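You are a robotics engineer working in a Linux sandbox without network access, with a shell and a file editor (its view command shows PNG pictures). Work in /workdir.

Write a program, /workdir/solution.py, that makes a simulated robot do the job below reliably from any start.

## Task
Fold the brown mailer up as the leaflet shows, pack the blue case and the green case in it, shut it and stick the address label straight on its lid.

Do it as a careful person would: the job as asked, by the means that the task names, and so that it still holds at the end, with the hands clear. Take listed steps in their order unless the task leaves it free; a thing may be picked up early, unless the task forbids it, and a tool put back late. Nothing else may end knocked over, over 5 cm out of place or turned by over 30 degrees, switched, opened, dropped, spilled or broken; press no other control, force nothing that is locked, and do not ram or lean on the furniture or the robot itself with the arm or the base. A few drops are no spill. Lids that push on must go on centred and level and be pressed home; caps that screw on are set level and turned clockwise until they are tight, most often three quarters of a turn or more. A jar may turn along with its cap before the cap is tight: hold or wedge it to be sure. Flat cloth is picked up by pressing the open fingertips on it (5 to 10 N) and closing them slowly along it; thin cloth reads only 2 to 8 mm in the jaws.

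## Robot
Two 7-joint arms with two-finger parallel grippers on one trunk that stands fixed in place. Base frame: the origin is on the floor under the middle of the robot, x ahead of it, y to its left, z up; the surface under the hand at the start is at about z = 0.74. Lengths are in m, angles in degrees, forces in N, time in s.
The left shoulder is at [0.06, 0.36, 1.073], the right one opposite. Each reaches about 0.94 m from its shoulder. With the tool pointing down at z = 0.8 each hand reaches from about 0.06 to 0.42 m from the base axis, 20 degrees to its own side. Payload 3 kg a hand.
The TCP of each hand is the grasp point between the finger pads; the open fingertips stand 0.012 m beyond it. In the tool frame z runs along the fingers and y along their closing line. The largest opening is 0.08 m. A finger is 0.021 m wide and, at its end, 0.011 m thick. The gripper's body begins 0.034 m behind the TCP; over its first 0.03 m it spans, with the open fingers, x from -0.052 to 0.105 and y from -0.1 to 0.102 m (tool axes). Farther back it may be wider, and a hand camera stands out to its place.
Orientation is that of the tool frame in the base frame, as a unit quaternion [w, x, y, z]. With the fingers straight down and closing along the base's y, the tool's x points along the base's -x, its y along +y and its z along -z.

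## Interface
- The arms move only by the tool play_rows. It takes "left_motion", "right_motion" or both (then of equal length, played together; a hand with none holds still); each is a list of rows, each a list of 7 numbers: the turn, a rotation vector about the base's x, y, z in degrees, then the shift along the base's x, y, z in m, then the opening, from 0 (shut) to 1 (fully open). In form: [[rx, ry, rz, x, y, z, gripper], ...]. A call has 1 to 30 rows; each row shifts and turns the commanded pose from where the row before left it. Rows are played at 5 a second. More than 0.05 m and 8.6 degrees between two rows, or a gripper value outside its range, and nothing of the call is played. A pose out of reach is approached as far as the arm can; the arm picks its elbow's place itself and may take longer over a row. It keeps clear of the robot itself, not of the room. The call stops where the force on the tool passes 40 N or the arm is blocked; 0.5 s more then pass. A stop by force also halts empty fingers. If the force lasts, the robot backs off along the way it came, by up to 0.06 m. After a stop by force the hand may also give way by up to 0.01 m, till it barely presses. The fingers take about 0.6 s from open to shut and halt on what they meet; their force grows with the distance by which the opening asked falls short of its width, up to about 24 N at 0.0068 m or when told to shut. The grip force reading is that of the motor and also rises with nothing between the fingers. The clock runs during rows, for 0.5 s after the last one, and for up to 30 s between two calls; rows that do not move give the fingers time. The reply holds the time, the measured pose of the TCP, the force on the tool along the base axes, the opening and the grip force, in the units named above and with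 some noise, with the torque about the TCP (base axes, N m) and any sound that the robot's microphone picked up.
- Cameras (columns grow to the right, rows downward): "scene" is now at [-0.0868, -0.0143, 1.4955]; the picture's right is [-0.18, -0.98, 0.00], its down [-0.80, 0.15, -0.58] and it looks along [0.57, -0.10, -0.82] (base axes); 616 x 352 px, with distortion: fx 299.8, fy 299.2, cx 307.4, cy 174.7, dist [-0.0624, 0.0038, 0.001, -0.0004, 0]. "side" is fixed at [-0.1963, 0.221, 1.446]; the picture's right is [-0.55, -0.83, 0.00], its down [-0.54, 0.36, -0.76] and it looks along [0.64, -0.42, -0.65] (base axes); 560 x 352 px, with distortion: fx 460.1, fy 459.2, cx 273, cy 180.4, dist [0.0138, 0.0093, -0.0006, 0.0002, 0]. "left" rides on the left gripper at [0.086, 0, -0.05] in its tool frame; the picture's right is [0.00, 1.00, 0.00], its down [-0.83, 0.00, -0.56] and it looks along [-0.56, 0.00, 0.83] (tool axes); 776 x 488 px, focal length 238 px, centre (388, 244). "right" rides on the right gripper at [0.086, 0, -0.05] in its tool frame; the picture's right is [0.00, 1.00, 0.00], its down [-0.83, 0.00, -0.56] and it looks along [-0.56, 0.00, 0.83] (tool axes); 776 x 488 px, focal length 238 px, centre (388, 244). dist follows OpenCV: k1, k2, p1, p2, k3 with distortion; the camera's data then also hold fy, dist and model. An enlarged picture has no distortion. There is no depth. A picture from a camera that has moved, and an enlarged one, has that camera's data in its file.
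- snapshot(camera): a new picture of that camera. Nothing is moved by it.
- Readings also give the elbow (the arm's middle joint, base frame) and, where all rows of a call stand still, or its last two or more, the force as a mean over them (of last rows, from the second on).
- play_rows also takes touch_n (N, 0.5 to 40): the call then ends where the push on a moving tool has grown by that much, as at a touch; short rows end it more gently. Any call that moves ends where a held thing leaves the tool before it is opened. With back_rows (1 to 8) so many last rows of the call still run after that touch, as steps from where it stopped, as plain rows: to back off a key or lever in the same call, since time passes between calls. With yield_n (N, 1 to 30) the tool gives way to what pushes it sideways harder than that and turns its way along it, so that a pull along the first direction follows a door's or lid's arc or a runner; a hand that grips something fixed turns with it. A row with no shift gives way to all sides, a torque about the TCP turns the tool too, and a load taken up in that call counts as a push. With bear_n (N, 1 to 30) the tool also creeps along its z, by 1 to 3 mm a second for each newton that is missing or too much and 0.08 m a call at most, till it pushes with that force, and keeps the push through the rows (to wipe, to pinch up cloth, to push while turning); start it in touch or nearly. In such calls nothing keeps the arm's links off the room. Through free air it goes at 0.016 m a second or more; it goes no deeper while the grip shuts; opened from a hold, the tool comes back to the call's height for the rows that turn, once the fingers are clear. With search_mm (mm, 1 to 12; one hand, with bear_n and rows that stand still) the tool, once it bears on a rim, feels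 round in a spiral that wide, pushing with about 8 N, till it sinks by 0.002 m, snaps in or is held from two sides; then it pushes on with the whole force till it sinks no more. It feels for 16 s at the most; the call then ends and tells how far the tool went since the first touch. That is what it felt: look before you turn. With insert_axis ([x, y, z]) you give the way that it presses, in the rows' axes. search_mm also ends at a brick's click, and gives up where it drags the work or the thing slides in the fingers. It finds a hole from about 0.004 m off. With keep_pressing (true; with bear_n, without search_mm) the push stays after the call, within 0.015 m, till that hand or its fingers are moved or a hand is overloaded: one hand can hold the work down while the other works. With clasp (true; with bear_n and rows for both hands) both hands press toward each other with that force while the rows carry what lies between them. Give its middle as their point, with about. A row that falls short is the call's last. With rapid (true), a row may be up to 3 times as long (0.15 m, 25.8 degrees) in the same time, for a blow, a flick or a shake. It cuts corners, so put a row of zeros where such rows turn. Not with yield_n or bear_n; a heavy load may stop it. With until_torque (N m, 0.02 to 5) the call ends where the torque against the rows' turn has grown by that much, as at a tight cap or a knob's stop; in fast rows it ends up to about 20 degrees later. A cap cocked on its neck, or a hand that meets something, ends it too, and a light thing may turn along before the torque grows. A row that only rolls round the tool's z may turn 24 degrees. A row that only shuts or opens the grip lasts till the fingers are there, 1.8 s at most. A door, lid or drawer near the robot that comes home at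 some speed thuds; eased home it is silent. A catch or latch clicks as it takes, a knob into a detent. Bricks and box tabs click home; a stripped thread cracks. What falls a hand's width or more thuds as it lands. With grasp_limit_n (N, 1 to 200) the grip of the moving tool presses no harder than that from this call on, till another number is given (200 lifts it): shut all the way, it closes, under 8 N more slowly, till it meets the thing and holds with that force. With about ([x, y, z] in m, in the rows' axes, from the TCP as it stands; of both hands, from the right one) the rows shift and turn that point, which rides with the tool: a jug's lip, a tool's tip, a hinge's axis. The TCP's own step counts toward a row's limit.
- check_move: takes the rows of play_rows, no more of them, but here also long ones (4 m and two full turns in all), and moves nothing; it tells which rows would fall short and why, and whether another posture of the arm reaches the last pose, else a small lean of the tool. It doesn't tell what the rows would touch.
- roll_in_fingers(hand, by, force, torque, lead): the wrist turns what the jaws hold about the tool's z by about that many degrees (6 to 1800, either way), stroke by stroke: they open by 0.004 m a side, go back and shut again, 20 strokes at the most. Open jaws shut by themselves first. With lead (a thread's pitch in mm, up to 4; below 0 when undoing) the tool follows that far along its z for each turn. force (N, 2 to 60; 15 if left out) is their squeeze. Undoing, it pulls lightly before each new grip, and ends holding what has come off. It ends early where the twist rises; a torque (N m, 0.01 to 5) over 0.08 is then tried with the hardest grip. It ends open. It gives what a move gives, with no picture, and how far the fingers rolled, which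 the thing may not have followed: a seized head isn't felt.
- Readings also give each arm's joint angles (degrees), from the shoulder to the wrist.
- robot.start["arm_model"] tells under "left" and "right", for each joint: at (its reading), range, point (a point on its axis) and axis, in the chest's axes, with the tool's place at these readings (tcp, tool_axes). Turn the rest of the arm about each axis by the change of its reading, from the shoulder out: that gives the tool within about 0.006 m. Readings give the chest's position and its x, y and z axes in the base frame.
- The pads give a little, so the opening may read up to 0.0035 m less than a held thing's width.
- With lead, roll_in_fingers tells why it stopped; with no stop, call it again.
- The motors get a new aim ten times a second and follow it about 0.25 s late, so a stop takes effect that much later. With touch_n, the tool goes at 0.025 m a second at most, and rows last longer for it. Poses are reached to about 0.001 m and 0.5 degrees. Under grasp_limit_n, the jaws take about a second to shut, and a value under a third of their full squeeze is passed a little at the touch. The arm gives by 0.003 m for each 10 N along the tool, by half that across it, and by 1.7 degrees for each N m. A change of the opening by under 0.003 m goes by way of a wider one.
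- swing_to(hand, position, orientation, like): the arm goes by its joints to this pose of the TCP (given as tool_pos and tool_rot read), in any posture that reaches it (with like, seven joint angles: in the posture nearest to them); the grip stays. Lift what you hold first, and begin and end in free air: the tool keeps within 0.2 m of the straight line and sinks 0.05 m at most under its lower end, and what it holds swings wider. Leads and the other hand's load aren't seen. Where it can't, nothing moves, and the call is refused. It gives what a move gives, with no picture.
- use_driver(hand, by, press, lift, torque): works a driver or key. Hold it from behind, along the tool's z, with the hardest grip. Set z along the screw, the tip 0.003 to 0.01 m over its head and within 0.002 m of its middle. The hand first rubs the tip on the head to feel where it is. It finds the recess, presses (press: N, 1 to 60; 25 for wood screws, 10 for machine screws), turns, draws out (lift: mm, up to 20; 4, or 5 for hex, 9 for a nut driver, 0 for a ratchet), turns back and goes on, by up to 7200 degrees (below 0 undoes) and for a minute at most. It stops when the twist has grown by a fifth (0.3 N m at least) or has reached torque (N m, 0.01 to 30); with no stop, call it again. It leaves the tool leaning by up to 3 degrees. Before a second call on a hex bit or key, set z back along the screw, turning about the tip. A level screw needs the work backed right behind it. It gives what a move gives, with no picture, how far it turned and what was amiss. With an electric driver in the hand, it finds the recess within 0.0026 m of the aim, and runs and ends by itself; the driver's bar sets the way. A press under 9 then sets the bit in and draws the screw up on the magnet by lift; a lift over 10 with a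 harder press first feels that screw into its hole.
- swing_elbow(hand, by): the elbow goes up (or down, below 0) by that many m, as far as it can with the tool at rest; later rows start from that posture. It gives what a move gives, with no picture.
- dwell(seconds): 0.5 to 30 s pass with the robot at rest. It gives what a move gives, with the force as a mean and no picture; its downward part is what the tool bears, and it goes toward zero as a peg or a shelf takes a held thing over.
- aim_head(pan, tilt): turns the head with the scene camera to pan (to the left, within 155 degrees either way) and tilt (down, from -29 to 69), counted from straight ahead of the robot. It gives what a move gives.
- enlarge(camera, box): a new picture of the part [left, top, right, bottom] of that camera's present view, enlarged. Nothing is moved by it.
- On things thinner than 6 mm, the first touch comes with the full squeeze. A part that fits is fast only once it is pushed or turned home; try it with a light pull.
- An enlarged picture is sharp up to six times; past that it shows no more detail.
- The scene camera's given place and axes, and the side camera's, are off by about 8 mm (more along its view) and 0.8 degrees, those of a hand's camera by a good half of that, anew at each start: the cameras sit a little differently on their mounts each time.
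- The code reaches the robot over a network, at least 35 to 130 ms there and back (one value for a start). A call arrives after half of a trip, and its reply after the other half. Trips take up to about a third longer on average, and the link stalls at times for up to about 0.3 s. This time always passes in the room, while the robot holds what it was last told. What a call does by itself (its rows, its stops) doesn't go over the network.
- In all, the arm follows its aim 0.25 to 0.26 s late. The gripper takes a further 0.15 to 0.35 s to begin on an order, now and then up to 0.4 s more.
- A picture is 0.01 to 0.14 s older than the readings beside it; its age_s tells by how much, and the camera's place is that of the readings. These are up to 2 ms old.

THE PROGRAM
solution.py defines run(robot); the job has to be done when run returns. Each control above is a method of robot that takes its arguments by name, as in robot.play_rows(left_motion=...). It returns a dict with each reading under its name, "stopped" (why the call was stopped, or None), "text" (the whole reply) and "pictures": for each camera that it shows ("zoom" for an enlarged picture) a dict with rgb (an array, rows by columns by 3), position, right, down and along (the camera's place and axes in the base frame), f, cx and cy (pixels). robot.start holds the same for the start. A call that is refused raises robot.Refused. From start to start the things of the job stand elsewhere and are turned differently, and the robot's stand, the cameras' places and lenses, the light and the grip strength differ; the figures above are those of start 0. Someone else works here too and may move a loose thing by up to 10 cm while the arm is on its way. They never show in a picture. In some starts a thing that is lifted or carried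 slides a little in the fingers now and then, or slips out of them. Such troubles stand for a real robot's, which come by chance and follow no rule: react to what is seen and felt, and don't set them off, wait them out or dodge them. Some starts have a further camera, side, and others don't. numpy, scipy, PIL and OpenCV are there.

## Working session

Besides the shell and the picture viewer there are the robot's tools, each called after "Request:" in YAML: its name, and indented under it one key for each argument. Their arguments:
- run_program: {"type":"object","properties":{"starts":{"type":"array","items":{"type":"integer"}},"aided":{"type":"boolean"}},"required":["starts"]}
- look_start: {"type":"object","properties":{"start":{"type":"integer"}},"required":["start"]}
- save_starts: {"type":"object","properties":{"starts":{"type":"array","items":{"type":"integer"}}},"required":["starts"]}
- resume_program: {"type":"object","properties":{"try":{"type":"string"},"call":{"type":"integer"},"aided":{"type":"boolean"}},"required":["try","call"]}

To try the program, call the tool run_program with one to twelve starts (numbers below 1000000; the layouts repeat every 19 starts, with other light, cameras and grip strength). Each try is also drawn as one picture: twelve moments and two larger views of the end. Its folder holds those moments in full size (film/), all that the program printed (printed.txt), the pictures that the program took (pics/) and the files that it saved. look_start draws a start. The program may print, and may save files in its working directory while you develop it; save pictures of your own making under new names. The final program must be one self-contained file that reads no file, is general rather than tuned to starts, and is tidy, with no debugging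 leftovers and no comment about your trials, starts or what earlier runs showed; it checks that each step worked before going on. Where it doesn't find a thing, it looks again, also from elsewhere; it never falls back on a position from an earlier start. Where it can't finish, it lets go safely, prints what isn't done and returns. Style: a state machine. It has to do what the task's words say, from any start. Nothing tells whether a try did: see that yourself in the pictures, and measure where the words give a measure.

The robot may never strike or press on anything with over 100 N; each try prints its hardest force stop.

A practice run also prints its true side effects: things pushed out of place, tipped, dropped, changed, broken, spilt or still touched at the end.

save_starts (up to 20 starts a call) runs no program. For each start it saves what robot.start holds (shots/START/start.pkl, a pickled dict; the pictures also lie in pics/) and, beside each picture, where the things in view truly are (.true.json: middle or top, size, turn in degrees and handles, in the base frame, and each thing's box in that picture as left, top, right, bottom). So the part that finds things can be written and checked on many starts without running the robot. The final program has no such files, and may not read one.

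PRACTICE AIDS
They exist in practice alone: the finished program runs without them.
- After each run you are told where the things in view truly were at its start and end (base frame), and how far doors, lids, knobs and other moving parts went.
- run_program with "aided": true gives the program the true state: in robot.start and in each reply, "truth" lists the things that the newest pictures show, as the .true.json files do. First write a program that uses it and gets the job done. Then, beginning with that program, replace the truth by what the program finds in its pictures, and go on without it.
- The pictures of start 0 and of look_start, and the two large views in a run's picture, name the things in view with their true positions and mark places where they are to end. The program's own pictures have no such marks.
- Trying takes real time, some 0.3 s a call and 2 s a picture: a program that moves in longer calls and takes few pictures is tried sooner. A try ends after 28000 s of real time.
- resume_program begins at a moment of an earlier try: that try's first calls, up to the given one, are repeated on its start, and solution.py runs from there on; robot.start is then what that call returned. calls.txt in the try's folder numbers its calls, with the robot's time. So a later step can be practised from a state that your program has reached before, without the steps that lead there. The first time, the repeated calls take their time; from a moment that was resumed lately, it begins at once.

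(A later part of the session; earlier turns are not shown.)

```bash
cd /workdir/dev; sed -n 1,290p fold.py
```

```text
# ---------------------------------------------------------------- the moves of one hand

CRUISE = 240.0  # height of the fingertips on the way
BITE = 22.0     # how far the fingers reach past a flap's edge
ROOF = 126.0    # bend of the tuck while the lid comes down
SWEEP = ((33, 12), (33, 2), (32, -8), (30, -16), (26, -22), (20, -24), (13, -23), (5, -20), (-4, -18), (-15, -15))
DRAGGED = 0.8   # the share of the fingers' way that a dragged blank follows
TIPPED = 28.0   # bend of the lid when the fingers take it


class Worker:
    """The moves are written for the right hand at the mailer's right end, and mirrored for the left hand."""

    def __init__(self, hands, eyes, hand):
        self.hands, self.eyes, self.hand = hands, eyes, hand
        self.side = 1 if hand == "right" else -1
        self.holding = None

    @property
    def site(self):
        return self.eyes.site.facing(self.side)

    @property
    def aim(self):
        return self.hands.aim[self.hand]

    @property
    def width(self):
        return self.hands.width(self.hand)

    def grip(self, *place):
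        return self.site.grip(*place)

    def move(self, *path, **options):
        self.hands.move(self.hand, *path, **options)

    def bear(self, newtons, rest=3, toward=DOWN, **options):
        self.move(self.aim, rest=rest, bear_n=newtons, insert_axis=toward.tolist(), **options)

    def look(self):
        self.eyes.check_mailer()

    def peek(self, tag):
        pass

    @staticmethod
    def overhead(pose):
        return pose.raised(max(0.0, CRUISE + TIP - (pose.p[2] - TABLE) / MM))

    def rise(self, width):
        top = self.overhead(self.aim)
        self.move(top, top.opened(width))

    def fly_over(self, pose, *later):
        """Goes to the cruising height over a pose, in a posture that suits the later poses too."""
        self.rise(pose.width)
        self.hands.swing(self.hand, self.overhead(pose), pose, *later, self.overhead((pose, *later)[-1]))

    def travel(self, pose, *later):
        self.fly_over(pose, *later)
        self.move(pose)

    def approach(self, pose, *later):
        """Goes straight to a pose if the hand is already turned for it, else by way of the cruising height."""
        if np.linalg.norm(turn_between(self.aim.R, pose.R)) < 8 and np.linalg.norm(self.aim.p - pose.p) < 0.2:
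            self.move(pose)
        else:
            self.travel(pose, *later)

    def rest(self):
        """Waits beside the work, with the camera looking at it."""
        self.let_go()
        pose = Site(vec(0.43, -0.34 * self.side, TABLE), -90, self.side).grip((0, 0, 270), DOWN, vec(1, -1, 0), FULL_OPENING)
        if np.linalg.norm(self.aim.p - pose.p) > 0.01 or np.linalg.norm(turn_between(self.aim.R, pose.R)) > 3:
            self.fly_over(pose)

    def draw_off(self):
        """Loosens the fingers and takes them out of whatever they were doing."""
        self.hands.take_over(self.hand)
        self.holding = None
        loose = self.aim.opened(min(FULL_OPENING, self.width + 8))
        for pose in (loose, loose.backed(50), loose.backed(50).raised(30)):
            self.hands.play({self.hand: [pose]}, step=12, rest=1, grasp_limit_n=200)

    def land(self, pose):
        """Comes down to just over a pose and feels for the surface."""
        self.move(pose.raised(3), step=4, rest=2)
        self.bear(4, rest=5)

    # ---- holding

    HOLDS = {"base": ((70, 50, CARD + 4.4), leaning(OUTWARD, 30), OUTWARD, 76),
             "flap": ((138, 0, CARD + 4.4), leaning(OUTWARD, 30), OUTWARD, 68),
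             "wall": ((68, -6, RIM_Z + 7), leaning(OUTWARD, 70) * cos(9) + BACK * sin(9), leaning(OUTWARD, 160), 46),
             "wall's front": ((68, -23, RIM_Z + 7), leaning(OUTWARD, 70) * cos(9) + BACK * sin(9), leaning(OUTWARD, 160), 20),
             "corner": ((69, -34, RIM_Z + 8), leaning(OUTWARD, 74), UP, 0)}

    def hold(self, part):
        """Pins the mailer down with the fingertips, unless they already do."""
        if self.holding == part and self.hands.force(self.hand)[2] > 12:
            return
        place, again = self.HOLDS[part], self.holding == part
        self.let_go()
        if not again:
            self.fly_over(self.grip(*place))
            self.look()
            self.move(self.overhead(self.grip(*place).backed(40)))
        self.move(self.grip(*place).raised(16).backed(40))
        self.look()
        self.move(self.grip(*place).raised(16))
        self.holding = part
        self.land(self.grip(*place))
        self.bear(12, rest=2)
        self.bear(24, rest=4, keep_pressing=True)

    def let_go(self):
        part, self.holding = self.holding, None
        if part:
            self.move(self.aim.raised(20), self.aim.raised(20).backed(40))

    def draw(self, goal):
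        """Presses both fingertips on the flat side flap and draws the mailer to that site."""
        def tips(site, z=CARD):
            return site.facing(self.side).grip((168, 0, z), DOWN, OUTWARD, 54)

        self.travel(tips(self.site, 90), tips(self.site), tips(goal))
        self.look()
        self.move(tips(self.site, 20), step=25)
        self.land(tips(self.site))
        self.bear(9)
        start, end = tips(self.site), tips(goal)
        self.hands.play({self.hand: [Pose(self.aim.p + (end.p - start.p) / DRAGGED, end.R, end.width)]}, step=3, swing=1, bear_n=9)
        self.move(self.aim.raised(90))
        self.look()

    # ---- front and back walls

    def raise_flap(self, flap, newtons, pad):
        """Stands a flat flap up by its edge, so that it stays half raised; with one `pad`, or else with the shut fingers' side."""
        length, along_y = flap.length, flap.outward[1] != 0

        def beside():
            if pad:
                return self.grip(flap.at(length + 7, 1), leaning(flap.outward, 4), OUTWARD if along_y else FRONT, 60, flap.outward, 30)
            return self.grip(flap.at(length + 15, 0), leaning(flap.outward, -1), -flap.outward, 0)

        self.travel(beside().raised(40), beside(), beside().raised(length).shifted(self.site.vector(-flap.outward) * length * MM))
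        self.look()
        self.move(beside().raised(17))
        self.land(beside())
        inward, support = self.site.vector(-flap.outward), self.hands.force(self.hand)[2]
        self.move(self.aim.raised(GIVE * support + 0.5) if support > 2 else beside().raised(-2), rest=1)
        for _ in range(4):
            before = self.hands.measured(self.hand).p
            self.bear(3.5, rest=6, toward=inward)
            if (self.hands.measured(self.hand).p - before) @ inward < 1.2 * MM:
                break
        if support > 2:
            self.bear(4)
        self.bear(newtons, rest=4, toward=inward)
        start = self.aim

        def arc(angle, beyond=0.0):
            radius = length + beyond
            return start.raised(radius * sin(angle)).shifted(inward * (length - radius * cos(angle)) * MM)

        self.move(*[arc(angle) for angle in (0.5, 1.2, 2.2, 3.5, 5, 7, 9, 11, 13, 16, 19, 22, 25, 28)], bear_n=newtons, insert_axis=inward.tolist())
        crept = (self.aim.p - arc(28).p) @ inward / MM
        if crept > 12:
            raise Trouble(f"the {flap.name} slipped off the finger")
        start = start.shifted(inward * crept * MM)
        self.move(*[arc(*stage) for stage in ((36, -0.5), (44, -1.5), (52, -2.5), (62, -3.5), (72, -4), (84, -4))], step=6)
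        self.move(arc(70, 2), arc(55, 10), arc(55, 10).raised(15), step=20)

    def pinch_tuck(self, *later):
        """Stands the half-raised tuck up with one pad and pinches it."""
        def pad(out, up, width=60):
            return self.grip(TUCK_FLAP.at(out, up + 1.5), leaning(OUTWARD, 10), OUTWARD, width, BACK, width / 2)

        self.travel(pad(TUCK + 6, 70), pad(TUCK + 6, 4), *later)
        self.look()
        self.move(pad(TUCK + 6, 20))
        self.move(pad(TUCK + 6, 4), pad(TUCK - 2, 4), step=5)
        self.move(*[pad(TUCK * cos(a) - 1, TUCK * sin(a) - low) for a, low in ((26, 14), (34, 14), (42, 14), (50, 15), (60, 18))], step=5)
        self.move(*[pad(out, TUCK - BITE, width) for out, width in ((17, 52), (13, 44), (9, 36), (6, 28), (4, 20), (3, 12), (1, 2))], step=6)
        self.pinch("tuck flap")

    def pinch(self, name):
        self.move(self.aim.opened(0), rest=1)
        if not 0.5 < self.width < 5:
            raise Trouble(f"the {name} is not between the fingers")

    def draw_back_wall(self):
        """Draws lid and back wall over the base by the tuck, so that the wall stays standing."""
        def drawn(angle, radius=WALL + LID + 1):
            lean, reach = np.interp(angle, [70, 155], [0, 10]), TUCK - BITE - HINGE_Z
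            return self.grip((TUCK_FLAP.crease[0], WALL_Y + radius * cos(angle) - reach * sin(lean), HINGE_Z + radius * sin(angle) + reach * cos(lean)),
                             turn(OUTWARD, lean) @ leaning(OUTWARD, 10), OUTWARD, 0)

        self.pinch_tuck(drawn(80), drawn(150), drawn(84))
        self.move(*[drawn(a) for a in range(10, 151, 10)], step=20, rest=1)
        self.move(*[drawn(a, WALL + LID) for a in (135, 120, 100, 84)], step=30)
        self.move(self.aim.opened(40), rest=1)
        self.move(self.aim.raised(45))

    def outside(self, end, out, up, x=32):
        """The fingers' sides that far outside the crease of the back wall (`end` is 1) or of the front wall (-1)."""
        lean = np.interp(out, [-12, 2], [8, 22]) if end > 0 else 8
        return self.grip((x, end * (WALL_Y + 9 + out), up), leaning(BACK * end, lean), BACK * end, 10)

    def on_wall(self, end, angle, radius=42, x=32):
        return self.outside(end, radius * cos(angle) + HINGE_Z * sin(angle), HINGE_Z + radius * sin(angle) - HINGE_Z * cos(angle), x)

    def crease_wall(self, end):
        """Pushes the front or back wall far over the base, so that it springs back nearly upright."""
        away = self.outside(end, *((90, 45) if end > 0 else (62, 50)))
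        self.travel(away, self.on_wall(end, 149, 52), away)
        self.look()
        way = ((40, 38),) if end > 0 else ((62, 22), (58, 10), (50, 13), (44, 21), (36, 28), (26, 35))
        self.move(*[self.outside(end, *at) for at in way + ((14, 42),)], step=10)
        self.move(*[self.on_wall(end, *at) for at in ((90, 47), (105, 50), (120, 52), (135, 53), (143, 53), (149, 53))], step=8, rest=2)
        self.bear(15)
        self.bear(30, rest=8)
        self.move(*[self.on_wall(end, a, 52) for a in (140, 120, 100, 80)], self.outside(end, 30, 50), away, step=20)

    def nudge_back_wall(self):
        """Pushes the back wall a little past upright; it then stays as upright as its crease allows."""
        away = self.outside(1, 90, 45)
        self.travel(away, self.on_wall(1, 100, 47), away)
        self.look()
        self.move(self.outside(1, 40, 38), self.outside(1, 14, 42), self.on_wall(1, 90, 47), self.on_wall(1, 102, 49), step=10, rest=1)
        self.move(self.on_wall(1, 80, 50), self.outside(1, 30, 50), away, step=20)

    def square_front_wall(self):
        """Pushes the front wall upright with the shut fingers."""
        def pad(out):
            return self.grip((10, -WALL_Y - HINGE_Z - out, 42), leaning(FRONT, 15), OUTWARD, 0, BACK, FINGER)

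        self.travel(pad(32).raised(30), pad(0))
        self.look()
        self.move(pad(32), pad(42 * cos(self.eyes.angles["front wall"]) + 2), step=10)
        self.move(pad(-3), step=2, rest=2)
        self.move(pad(32), pad(32).raised(30), step=15)

    # ---- ears and side walls

    def at_ear(self, end, x, y, width, inner=False):
        """The jaws, or the `inner` finger, that far outside an ear's crease. `end` is 1 at the back, -1 at the front."""
        return self.grip((EAR_X + x, end * (WALL_Y + 6 + y), 36), leaning(OUTWARD, 67), UP, width, FRONT * end, inner * (width + FINGER) / 2)

    def fold_ear(self, end):
        """Sweeps an ear round with one finger, then squeezes it against its wall."""
        jaws, finger = partial(self.at_ear, end), partial(self.at_ear, end, width=46, inner=True)
        self.approach(jaws(33, -WALL_Y, 46).backed(45), finger(33, 32), jaws(-15, 0, 46))
        self.move(finger(33, 32).backed(45))
        self.look()
        self.move(finger(33, 32))
        self.move(*[finger(*at) for at in SWEEP], step=7)
        self.move(*[jaws(-15, y, width) for y, width in ((6, 32), (1, 22), (-2, 14), (-3, 9))], rest=4)
        self.move(*[jaws(*at) for at in ((-15, -6, 26), (-13, -10, 42), (-6, -12, 52), (10, -12, 52))], step=6)
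        self.move(self.aim.backed(65))

    def roll_side(self):
        """Rolls a half-raised side flap over the ears with one finger and presses its tab home. Tells whether it clicked."""
        def finger(x, z, width, lean):
            """While it is high, the hand also leans forward to pass the lid's wing."""
            bow = turn(OUTWARD, np.interp(z, [23, 60], [0, 7]))
            return self.grip((x, -10, z), bow @ leaning(OUTWARD, lean), bow @ FRONT, width, INWARD, width / 2 + FINGER)

        def behind(outer, bend, width, lean):
            """The inner finger behind the inner wall, 16 mm from its edge."""
            inner = outer + bend
            edge = vec(SIDE_X, HINGE_Z) + HINGE_Z * vec(sin(inner), -cos(inner))
            edge += sum(length * vec(cos(a), sin(a)) for length, a in ((WALL, outer), (6.7, outer + bend / 2), (59.5, inner)))
            return finger(*edge - 16 * vec(cos(inner), sin(inner)), width, lean)

        upright = behind(65, 78, 74, 26)
        if self.eyes.angles[f"{self.hand} outer wall"] > 30:
            self.travel(upright.raised(40), upright, finger(32, 23, 44, 0))
            self.look()
            self.move(behind(65, 78, 74, 26), step=15)
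        else:
            self.travel(finger(208, 80, 0, 8), finger(208, 13, 0, 8), upright, finger(32, 23, 44, 0))
            self.look()
            self.move(finger(208, 25, 0, 8), step=25)
            self.move(*[finger(x, z, 0, lean) for x, z, lean in ((208, 13, 8), (199, 13, 11), (193, 19, 14), (186, 27, 16), (177, 34, 17), (166, 40, 17))], step=8)
            self.move(*[behind(*stage) for stage in ((6, 66, 0, 22), (18, 66, 0, 22), (30, 66, 0, 22), (40, 68, 20, 25), (52, 72, 50, 25), (65, 78, 74, 26))], step=12)
        self.move(*[behind(*stage) for stage in ((75, 82, 76, 27), (82, 86, 74, 28), (85, 89, 64, 28), (87, 92, 55, 27), (88, 95, 50, 25))], step=7)
```

```bash
cd /workdir/dev; sed -n 290,540p fold.py
```

```text
        self.move(*[behind(*stage) for stage in ((75, 82, 76, 27), (82, 86, 74, 28), (85, 89, 64, 28), (87, 92, 55, 27), (88, 95, 50, 25))], step=7)
        self.peek("over")
        self.move(*[finger(*stage) for stage in ((33, 50, 46, 19), (33, 40, 44, 12), (32, 30, 44, 5), (32, 23, 44, 0))], step=5)
        return self.latch_side()

    def latch_side(self):
        """Squeezes the two side walls together while the palm presses on them."""
        def jaws(x, z, width):
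            return self.grip((x, -10, z), DOWN, FRONT, width)

        before = len(self.hands.heard)
        self.move(*[jaws(x, 23, width) for x, width in ((68, 38), (72, 31), (75, 24), (78, 17), (79, 13))])
        for squeeze, palm in ((3, 16), (6, 27), (3, 27)):
            self.move(jaws(80, 23, 0), rest=1)
            self.peek("shut")
            self.move(self.aim, rest=4, grasp_limit_n=squeeze)
            self.move(jaws(80, 18, 0), step=2)
            self.bear(10, rest=6)
            self.bear(palm, rest=5)
            self.move(self.aim.opened(15), rest=2, grasp_limit_n=200)
            self.move(jaws(80, 23, 15))
            if "click" in self.hands.heard[before:]:
                break
        self.move(jaws(76, 23, 36), rest=1)
        self.move(jaws(66, 30, 60), jaws(62, 55, 70), jaws(62, 80, 70), step=10)
        return "click" in self.hands.heard[before:]

    # ---- cases

    def take_case(self, find, offset, *later):
        """Grips a case that far from its middle and lifts it. `find` looks for it and gives its site."""
        def jaws(case, z, width=72):
            return case.grip((offset, 0, z), DOWN, OUTWARD, width)

        self.fly_over(jaws(find(), 0), *later)
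        self.move(self.overhead(jaws(find(), 0)))
        self.move(jaws(find(), 110))
        case = find()
        self.move(jaws(case, 110), jaws(case, 30))
        self.move(jaws(case, 6), step=10)
        self.move(jaws(case, 6, 0), rest=2)
        self.move(self.aim.raised(40), step=10, patience=0)
        self.check_case()

    def check_case(self):
        if not 46 < self.width < 56:
            raise Trouble("the case is not between the fingers")

    def carry(self, *path, step=25):
        self.move(*path, step=step, patience=0)
        self.check_case()

    def park_case(self, place, offset):
        def jaws(z, width=0):
            return place.grip((offset, 0, z), DOWN, OUTWARD, width)

        self.carry(self.aim.raised(20), jaws(66), jaws(18))
        self.move(jaws(7), step=4, patience=0)
        self.move(jaws(7, 72), rest=1)
        self.move(jaws(110, 72))

    def pack_case(self, dip, y):
        """Dips the held case into the box, free end first; the hand's body nudges the lid back."""
        def jaws(y, z, width=0, dip=dip):
            return self.grip((28, y, z), turn(OUTWARD, 10) @ leaning(OUTWARD, dip), OUTWARD, width)

        self.carry(self.aim.raised(90), jaws(-60, 130, dip=0).shifted(self.site.vector(OUTWARD) * 0.17), jaws(-60, 130, dip=0))
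        self.look()
        self.carry(jaws(-55, 84, dip=0))
        self.carry(jaws(y, 80, dip=0), jaws(y, 70), step=8)
        self.move(jaws(y, 54), step=4, patience=0)
        self.move(jaws(y, 54, 57), rest=2)
        self.move(jaws(y, 76, 57), jaws(-55, 84, 57), jaws(-55, 130, 57), step=15)

    # ---- lid

    def fold_wing(self):
        """Sweeps a wing of the lid round with one finger, then squeezes it flat on the lid."""
        along = leaning(OUTWARD, 67)

        def finger(x, y):
            return self.grip((WING_X + x, y, 104), along, UP, 56, FRONT, (56 + FINGER) / 2)

        def jaws(x, y, width):
            return self.grip((WING_X + x, y, 104), along, UP, width)

        def start():
            back, lid = self.eyes.slopes()
            return finger(35, WALL_Y + WALL * cos(back) + 50 * cos(lid) + 24)

        self.approach(start().backed(45))
        self.look()
        self.move(start())
        self.move(*[finger(*at) for at in ((35, 50), (35, 30), (34, 12), (30, 0))], step=9)
        self.move(*[finger(*at) for at in ((20, -4), (8, -2), (-8, 4), (-19, 14), (-26, 22))], step=7)
        self.move(*[jaws(-26, y, width) for y, width in ((50, 42), (47, 28), (45, 14), (45, 0))], rest=3)
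        self.move(*[jaws(*at) for at in ((-26, 42, 26), (-22, 38, 48), (-10, 32, 70), (10, 32, 76))], step=6)
        self.move(self.aim.backed(65))

    def crease_tuck(self):
        """Pinches the tuck of the open lid and bends it forward about its crease."""
        def jaws(slope, lean, width=0):
            reach = TUCK - BITE
            return self.grip((36, WALL_Y + (WALL + LID) * cos(slope) - reach * sin(lean), HINGE_Z + (WALL + LID) * sin(slope) + reach * cos(lean)),
                             leaning(FRONT, lean), OUTWARD, width)

        def slope():
            back, lid = self.eyes.slopes()
            return (WALL * back + LID * lid) / (WALL + LID)

        self.travel(jaws(slope(), 0, 80).raised(50), jaws(56, 66), jaws(78, 38))
        self.look()
        self.move(jaws(slope(), 0, 80).raised(50), jaws(slope(), 0, 80), step=20)
        self.pinch("tuck flap")
        taut = dict(bear_n=3, insert_axis=self.site.vector((0, cos(62), sin(62))).tolist())
        self.move(*[jaws(*stage) for stage in zip(np.linspace(slope(), 56, 10), np.linspace(0, 66, 10))], swing=4, **taut)
        self.move(jaws(64, 48), jaws(74, 40), jaws(78, 38))
        self.move(jaws(78, 38, 36), rest=1)
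        self.move(self.aim.backed(45))

    def roof(self, back, lid, tuck, lean=None, rear=False):
        """The pose with one fingertip on the lid and one on the tuck; `back` and `lid` are the slopes of back wall and lid.

        With `lean`, only one of them touches.
        """
        def along(angle):
            return vec(0, cos(angle), sin(angle))

        ridge = vec(36, WALL_Y, HINGE_Z) + WALL * along(back) + LID * along(lid)
        behind = ridge - 28 * along(lid) + HINGE_Z * along(lid - 90)
        before = ridge + 33 * along(lid + tuck) + HINGE_Z * along(lid + tuck - 90)
        if lean is not None:
            return self.grip(behind if rear else before, leaning(FRONT, lean), OUTWARD, 52, BACK if rear else FRONT, 26)
        return self.grip((behind + before) / 2, np.cross(behind - before, OUTWARD), OUTWARD, np.linalg.norm(behind - before))

    def tip_lid(self):
        """Pushes the lid forward by its tuck and bends the tuck in, till both lie between the fingertips."""
        self.travel(self.roof(85, 90, 45, -25).raised(70), self.roof(85, 115, 110), self.roof(85, 155, ROOF), self.roof(85, 178, 90, -12, True))
        self.look()
        (back, lid), tuck = self.eyes.slopes(), self.eyes.angles["tuck flap"]
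        start, tipped = self.roof(back, lid - 8, tuck, -25), back + TIPPED
        self.move(start.raised(45), start.raised(8))
        self.move(*[self.roof(back, *stage) for stage in ((lid - 2, tuck, -25), (tipped - 8, tuck + 8, -25), (tipped - 2, tuck + 18, -22))], step=7)
        self.move(*[self.roof(back, tipped, *stage) for stage in ((76, -16), (87, -8), (97, 0), (107, 4))], step=5, swing=4)
        self.move(self.roof(back, tipped, 110), self.roof(back, tipped + 3, ROOF), rest=2)
        return back

    def tuck_in(self, back):
        """Takes the lid down till the tuck is behind the front wall, then presses it home."""
        self.move(*[self.roof(back, lid, ROOF) for lid in np.linspace(back + TIPPED + 3, 144, 8)], step=5, swing=3)
        self.move(*[self.roof(back, lid, ROOF) for lid in (150, 155)], step=4, swing=3)
        self.peek("down")
        self.move(*[self.roof(back, lid, 90, lean, True) for lid, lean in ((158, 30), (162, 18))], step=4, swing=3)
        self.peek("freed")
        self.move(*[self.roof(back, lid, 90, lean, True) for lid, lean in ((168, 3), (173, -6), (178, -12))], step=4, swing=3)
        self.peek("home")
        self.bear(8, rest=8)
        self.peek("pressed")
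        self.move(self.aim.raised(15), step=4)
        self.move(self.aim.raised(60))

    # ---- label

    @staticmethod
    def pad_at(site, y, z, beyond, pitch, skew, width):
        """The pose in which the point `beyond` mm past the near fingertip lies at (0, y, z); `skew` swings the hand to the left."""
        across, down = vec(0, sin(pitch), cos(pitch)), vec(0, cos(pitch), -sin(pitch))
        return site.grip(vec(0, y, z) - beyond * down, turn(across, -skew) @ down, INWARD, width, -across, width / 2)

    def take_label(self, find):
        """Bends the label's free end up with one pad, pinches it and peels it off. Returns the hand's skew."""
        arm = self.hands.arms[self.hand]

        def lifted(label, skew, angle=0, width=60):
            return self.pad_at(label, -LABEL_THIRD * (0.5 + cos(angle)), FEEDER_Z + LABEL_THIRD * sin(angle), -15, 60, skew, width)

        def beside(label, skew):
            return lifted(label, skew).shifted(lifted(label, skew, 0, 44).p - lifted(label, skew).p)

        def way(skew):
            return [beside(label, skew).backed(30).raised(45), beside(label, skew), lifted(label, skew).raised(90)]

        label = find()
        skew = min((0, 10, 20, 30, 40), key=lambda skew: arm.effort(way(skew)) + arm.effort(self.label_way(skew)) + skew / 100)
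        self.rise(60)
        self.hands.swing(self.hand, *way(skew))
        self.move(beside(find(), skew).backed(30).raised(10))
        label = find()
        self.move(beside(label, skew).backed(25), beside(label, skew), step=8, rest=1)
        for angle, width in ((0, 44), (20, 30), (40, 16), (60, 0)):
            self.move(lifted(label, skew, angle, width), rest=1, patience=0)
        self.move(*[self.aim.shifted(label.vector(by) * MM) for by in ((0, 4, 22), (0, 10, 60))], step=5, patience=0)
        return skew

    def over_lid(self, skew, height, pitch=60, width=0):
        """The pose in which the held label's bend is that high over its place on the lid."""
        return self.pad_at(Site(self.site.point((LABEL_X, 0, 0)), self.site.yaw), -LABEL_THIRD / 2, RIM_Z + height, 7, pitch, skew, width)

    def label_way(self, skew):
        return [self.over_lid(skew, *stage) for stage in ((110, 60), (25, 60), (14, 110), (180, 110))]

    def lay_label(self, skew):
        """Lays the label's far end on the lid, pins it with one finger and draws the other off the glue."""
        bend_at = partial(self.over_lid, skew)
        self.move(self.aim.shifted(vec(0, 0.04, 0.03)), patience=0)
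        self.hands.swing(self.hand, *self.label_way(skew))
        self.look()
        self.move(bend_at(110), bend_at(60), step=15, patience=0)
        self.look()
        self.move(bend_at(48), bend_at(25), bend_at(16, 72), bend_at(14, 90), bend_at(14, 110), step=5, swing=5, patience=0)
        self.move(bend_at(14, 110, 22), rest=2)
        self.bear(3, rest=8)
        self.bear(9, rest=4)
        away = -self.site.vector((0, sin(110), cos(110))) * MM
        for width in (30, 38, 48, 60):
            self.move(self.aim.shifted(away * (width - self.aim.width) / 2).opened(width), rest=2, bear_n=9, insert_axis=DOWN.tolist())
        self.move(self.aim.raised(40), step=5)

    def press_label(self, label):
        """Presses the label down all over with the shut fingertips."""
        for y in (0, -LABEL_THIRD, LABEL_THIRD):
            for x in (-12, 12):
                pose = label.grip((x, y, RIM_Z), DOWN, OUTWARD, 0)
                self.approach(pose.raised(25))
                self.land(pose)
                self.bear(10)
                self.move(pose.raised(25))
        self.move(self.aim.raised(60))


def drag(hands, eyes, places, shift, by):
    """Presses shut fingertips on the blank at these places from its middle, and shifts and turns them about it."""
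    middle = eyes.site.point(MIDDLE)
    poses = {worker.hand: Site(middle + place, 0).grip((0, 0, CARD), DOWN, vec(0, -worker.side, 0), 0) for worker, place in places.items()}
    for worker in places:
        worker.approach(poses[worker.hand].raised(90))
    eyes.check_mailer()
    if np.linalg.norm(eyes.site.point(MIDDLE) - middle) > 20 * MM:
        return
    hands.move_both({hand: [pose.raised(16)] for hand, pose in poses.items()}, step=25)
    hands.move_both({hand: [pose.raised(3)] for hand, pose in poses.items()}, step=4, rest=2)
    hands.move_both({hand: [hands.aim[hand]] for hand in poses}, rest=5, bear_n=4)
    hands.play({worker.hand: [worker.aim.shifted(shift * part + turn(UP, by * part) @ place - place) for part in np.linspace(0, 1, 9)]
                for worker, place in places.items()}, step=3, bear_n=8)
    hands.move_both({hand: [hands.aim[hand].raised(90)] for hand in poses})
    eyes.check_mailer()
```

```bash
cd /workdir/dev; cat core.py shape.py; ps aux | grep rp.py | head
```

```text
import re
from dataclasses import dataclass
from enum import Enum
from functools import partial
from itertools import product

import cv2
import numpy as np
from scipy.linalg import block_diag
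from scipy.optimize import least_squares
from scipy.spatial.transform import Rotation

MM = 1e-3
UP = np.array([0.0, 0.0, 1.0])
HANDS = ("left", "right")
TABLE = 0.74
FULL_OPENING = 80.0
TIP = 12.0      # mm from the TCP to the fingertips
GIVE = 0.3      # mm by which the arm gives for each newton along the tool
FINGER = 11.0   # mm, thickness of a fingertip


class Trouble(Exception):
    """A step did not go as it should."""


# ---------------------------------------------------------------- geometry

def vec(*values):
    return np.array(values, float)


def unit(v):
    return np.asarray(v, float) / np.linalg.norm(v)


def cos(degrees):
    return np.cos(np.radians(degrees))


def sin(degrees):
    return np.sin(np.radians(degrees))


def wrap(degrees, period=360):
    return (degrees + period / 2) % period - period / 2


def turn(axis, degrees):
    return Rotation.from_rotvec(unit(axis) * degrees, degrees=True).as_matrix()


def turn_between(start, end):
    return Rotation.from_matrix(end @ start.T).as_rotvec(degrees=True)


@dataclass
class Pose:
    """A hand: its TCP (m), its axes and its opening (mm)."""
    p: np.ndarray
    R: np.ndarray
    width: float

    def shifted(self, by):
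        return Pose(self.p + by, self.R, self.width)

    def raised(self, mm):
        return self.shifted(UP * mm * MM)

    def backed(self, mm):
        return self.shifted(-self.R[:, 2] * mm * MM)

    def opened(self, width):
        return Pose(self.p, self.R, width)

    def turned(self, axis, degrees, about):
        R = turn(axis, degrees)
        return Pose(about + R @ (self.p - about), R @ self.R, self.width)


@dataclass
class Site:
    """Axes on the table, in mm. With side = -1, x is mirrored, so one path serves both ends of the mailer."""
    origin: np.ndarray
    yaw: float
    side: int = 1

    def facing(self, side):
        return Site(self.origin, self.yaw, side)

    def vector(self, v):
        return turn(UP, self.yaw) @ (np.asarray(v, float) * [self.side, 1, 1])

    def point(self, at):
        return self.origin + self.vector(at) * MM

    def components(self, v):
        return (turn(UP, self.yaw).T @ v) * [self.side, 1, 1]

    def local(self, p):
        return self.components(p - self.origin) / MM

    def grip(self, at, along, camera, width, toward=None, by=0.0):
        """The pose with the fingers along `along` and the fingertips' middle at `at`.

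        With `toward`, it is the point `by` mm to that side on the closing line that lies at `at`.
        """
        z = unit(self.vector(along))
        y = unit(np.cross(z, self.vector(camera)))
        p = self.point(at) - z * TIP * MM
        if toward is not None:
            p = p - y * np.sign(y @ self.vector(toward)) * by * MM
        return Pose(p, np.column_stack([np.cross(y, z), y, z]), width)


DOWN, FRONT, BACK, INWARD, OUTWARD = vec(0, 0, -1), vec(0, -1, 0), vec(0, 1, 0), vec(-1, 0, 0), vec(1, 0, 0)


def leaning(toward, degrees):
    """The fingers' direction for a hand that leans over to that side."""
    return DOWN * cos(degrees) - unit(toward) * sin(degrees)


# ---------------------------------------------------------------- motion

class Hands:
    """Plays paths of poses and keeps track of what each hand was last told."""

    def __init__(self, robot):
        self.robot = robot
        self.reply = robot.start if "left_tool_pos" in robot.start else robot.dwell(seconds=0.5)
        self.aim = {hand: self.measured(hand) for hand in HANDS}
        self.arms = {hand: Arm(hand, robot.start["arm_model"][hand], self.reply) for hand in HANDS}
        self.heard = ""

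    def measured(self, hand):
        w, x, y, z = self.reply[hand + "_tool_rot"]
        return Pose(np.array(self.reply[hand + "_tool_pos"]), Rotation.from_quat([x, y, z, w]).as_matrix(),
                    self.width(hand))

    def width(self, hand):
        return float(np.clip(self.reply[hand + "_gripper_width"] / MM, 0, FULL_OPENING))

    def force(self, hand):
        return np.array(self.reply[hand + "_force"])

    def torque(self, hand):
        return np.array(self.reply[hand + "_ft_torque"])

    def joints(self, hand):
        return np.radians(self.reply[hand + "_joint angles"])

    def take_over(self, hand):
        self.aim[hand] = self.measured(hand).opened(self.aim[hand].width)

    def steps(self, paths, step, swing):
        """Cuts the hands' paths into equally many steps of at most `step` mm and `swing` degrees."""
        poses = {hand: [self.aim[hand]] for hand in paths}
        for goals in zip(*paths.values()):
            legs = [(done, done[-1], goal, turn_between(done[-1].R, goal.R)) for done, goal in zip(poses.values(), goals)]
            size = max(max(np.linalg.norm(goal.p - last.p) / MM / step, np.linalg.norm(spin) / swing) for _, last, goal, spin in legs)
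            count = max(1, int(np.ceil(size - 1e-6)))
            for done, last, goal, spin in legs:
                done += [Pose(last.p + (goal.p - last.p) * part, Rotation.from_rotvec(spin * part, degrees=True).as_matrix() @ last.R, goal.width)
                         for part in np.arange(1, count + 1) / count]
        return poses

    def play(self, paths, step=45, swing=8, rest=0, patience=4, **options):
        """Plays the hands' paths together. Returns why they were stopped, or None.

        Card that shifts in the fingers stops a call as if it had been dropped; `patience` is how often to go on then.
        """
        poses = {hand: path + path[-1:] * rest for hand, path in self.steps(paths, step, swing).items()}
        for first in range(0, len(next(iter(poses.values()))) - 1, 30):
            parts = {hand: path[first:first + 31] for hand, path in poses.items()}
            rows = {hand + "_motion": [np.r_[turn_between(a.R, b.R), b.p - a.p, np.clip(b.width / FULL_OPENING, 0, 1)].tolist()
                                       for a, b in zip(part, part[1:])] for hand, part in parts.items()}
            self.reply = self.robot.play_rows(**rows, **options)
            self.heard += self.reply["text"]
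            for hand, part in parts.items():
                self.aim[hand] = part[-1].shifted(self.aim[hand].p - part[0].p)
            stopped = self.reply["stopped"]
            if stopped or "out of reach" in self.reply["text"]:
                for hand in HANDS:
                    self.take_over(hand)
                row = re.search(r"in row (\d+)", stopped or "")
                if row and "left the tool" in stopped and patience:
                    return self.play({hand: path[first + int(row[1]):] for hand, path in poses.items()}, patience=patience - 1, **options)
                return stopped or "out of reach"
            for hand in paths if "bear_n" in options else ():
                aim = self.aim[hand]
                axis = vec(*options.get("insert_axis", aim.R[:, 2]))
                crept = (self.measured(hand).p - aim.p - GIVE * MM * self.force(hand)) @ axis
                self.aim[hand] = aim.shifted(axis * crept)
        return None

    def move_both(self, paths, **options):
        """Plays paths that have to run to their end."""
        stopped = self.play(paths, **options)
        if stopped:
            raise Trouble(f"the {' and '.join(paths)} hand was stopped: {stopped}")

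    def move(self, hand, *path, **options):
        self.move_both({hand: path}, **options)

    def swing(self, hand, pose, *later):
        """Goes to a pose by the joints, into a posture from which the hand can go straight on through the later poses."""
        arm, other = self.arms[hand], HANDS[hand == "left"]
        outward, now = vec(0, 1 if hand == "left" else -1, 0), self.joints(hand)
        room = min(-3, arm.wall_gap(now) - 5), min(35, arm.gap(now, self.arms[other], self.joints(other)) - 5)

        def clear(way, gap=room[1]):
            return way is not None and all(arm.wall_gap(q) > room[0] and arm.gap(q, self.arms[other], self.joints(other)) > gap for q in way)

        for _, posture in arm.postures([pose, *later]):
            for aside in (0, 0.07, -0.07, 0.14, -0.14, 0.21):
                goal = pose.shifted(outward * aside)
                level = Pose(goal.p, self.aim[hand].R, self.aim[hand].width)
                last_leg = arm.follow(posture, [goal])
                if not clear(last_leg, 0):
                    continue
                if not clear(np.linspace(now, last_leg[-1], 12)):
                    first_leg = arm.follow(now, [level])
                    if not clear(first_leg, 0) or not clear(np.linspace(first_leg[-1], last_leg[-1], 12)):
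                        continue
                    self.move(hand, level)
                    now = self.joints(hand)
                if self.swing_to(hand, goal, last_leg[-1]):
                    return self.move(hand, pose) if aside else None
        raise Trouble(f"the {hand} hand finds no way to its place")

    def swing_to(self, hand, pose, angles):
        x, y, z, w = Rotation.from_matrix(pose.R).as_quat()
        try:
            self.reply = self.robot.swing_to(hand=hand, position=pose.p.tolist(), orientation=[w, x, y, z], like=np.degrees(angles).tolist())
        except self.robot.Refused:
            return False
        self.aim[hand] = pose.opened(self.aim[hand].width)
        if self.reply["stopped"]:
            self.take_over(hand)
            raise Trouble(f"the {hand} hand was stopped: {self.reply['stopped']}")
        return True


# ---------------------------------------------------------------- the mailer (mm; x along the base, y toward the lid)

CARD = 3.0
HINGE_Z = CARD / 2
WALL_Y = 45.6        # front and back creases
WALL = 58.0          # height of the walls
RIM_Z = WALL + CARD
EAR_X = 80.0
SIDE_X = 83.2        # creases of the outer side walls
FLAP_X = 204.5       # ends of the side flaps
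LID = 87.6
WING_X = 72.0
TUCK_Y = WALL_Y + WALL + LID
TUCK = 50.8
MIDDLE = (0, 30, 0)  # the flat blank needs least room when it turns about this point

LABEL_X = 19.0       # the label's place on the lid
LABEL_THIRD = 22.0   # the label bends at its thirds
FEEDER_Z = 75.0


@dataclass
class Flap:
    """A flap of the flat blank: a point of its crease, where it points and its length."""
    name: str
    crease: np.ndarray
    outward: np.ndarray
    length: float

    def at(self, out, up):
        return self.crease + self.outward * out + UP * up


FRONT_WALL = Flap("front wall", vec(60, -WALL_Y, 0), FRONT, WALL)
TUCK_FLAP = Flap("tuck flap", vec(8, TUCK_Y, 0), BACK, TUCK)
TUCK_EDGE = Flap("tuck flap", vec(32, TUCK_Y, 0), BACK, TUCK)
SIDE_FLAP = Flap("side flap", vec(FLAP_X - 60, 0, 0), OUTWARD, 63)
CASES = ("blue", "green")
CASE_SIZE = (98.0, 52.0, 16.0)
agent     3691  0.0  0.0   7696  3236 ?        S    18:23   0:00 timeout 560 python rp.py all 065_start11,065_start9,065_start5,064_start13,065_start6,064_start11
agent     3814  0.0  0.0   4320  2660 ?        S    18:23   0:00 grep rp.py
```

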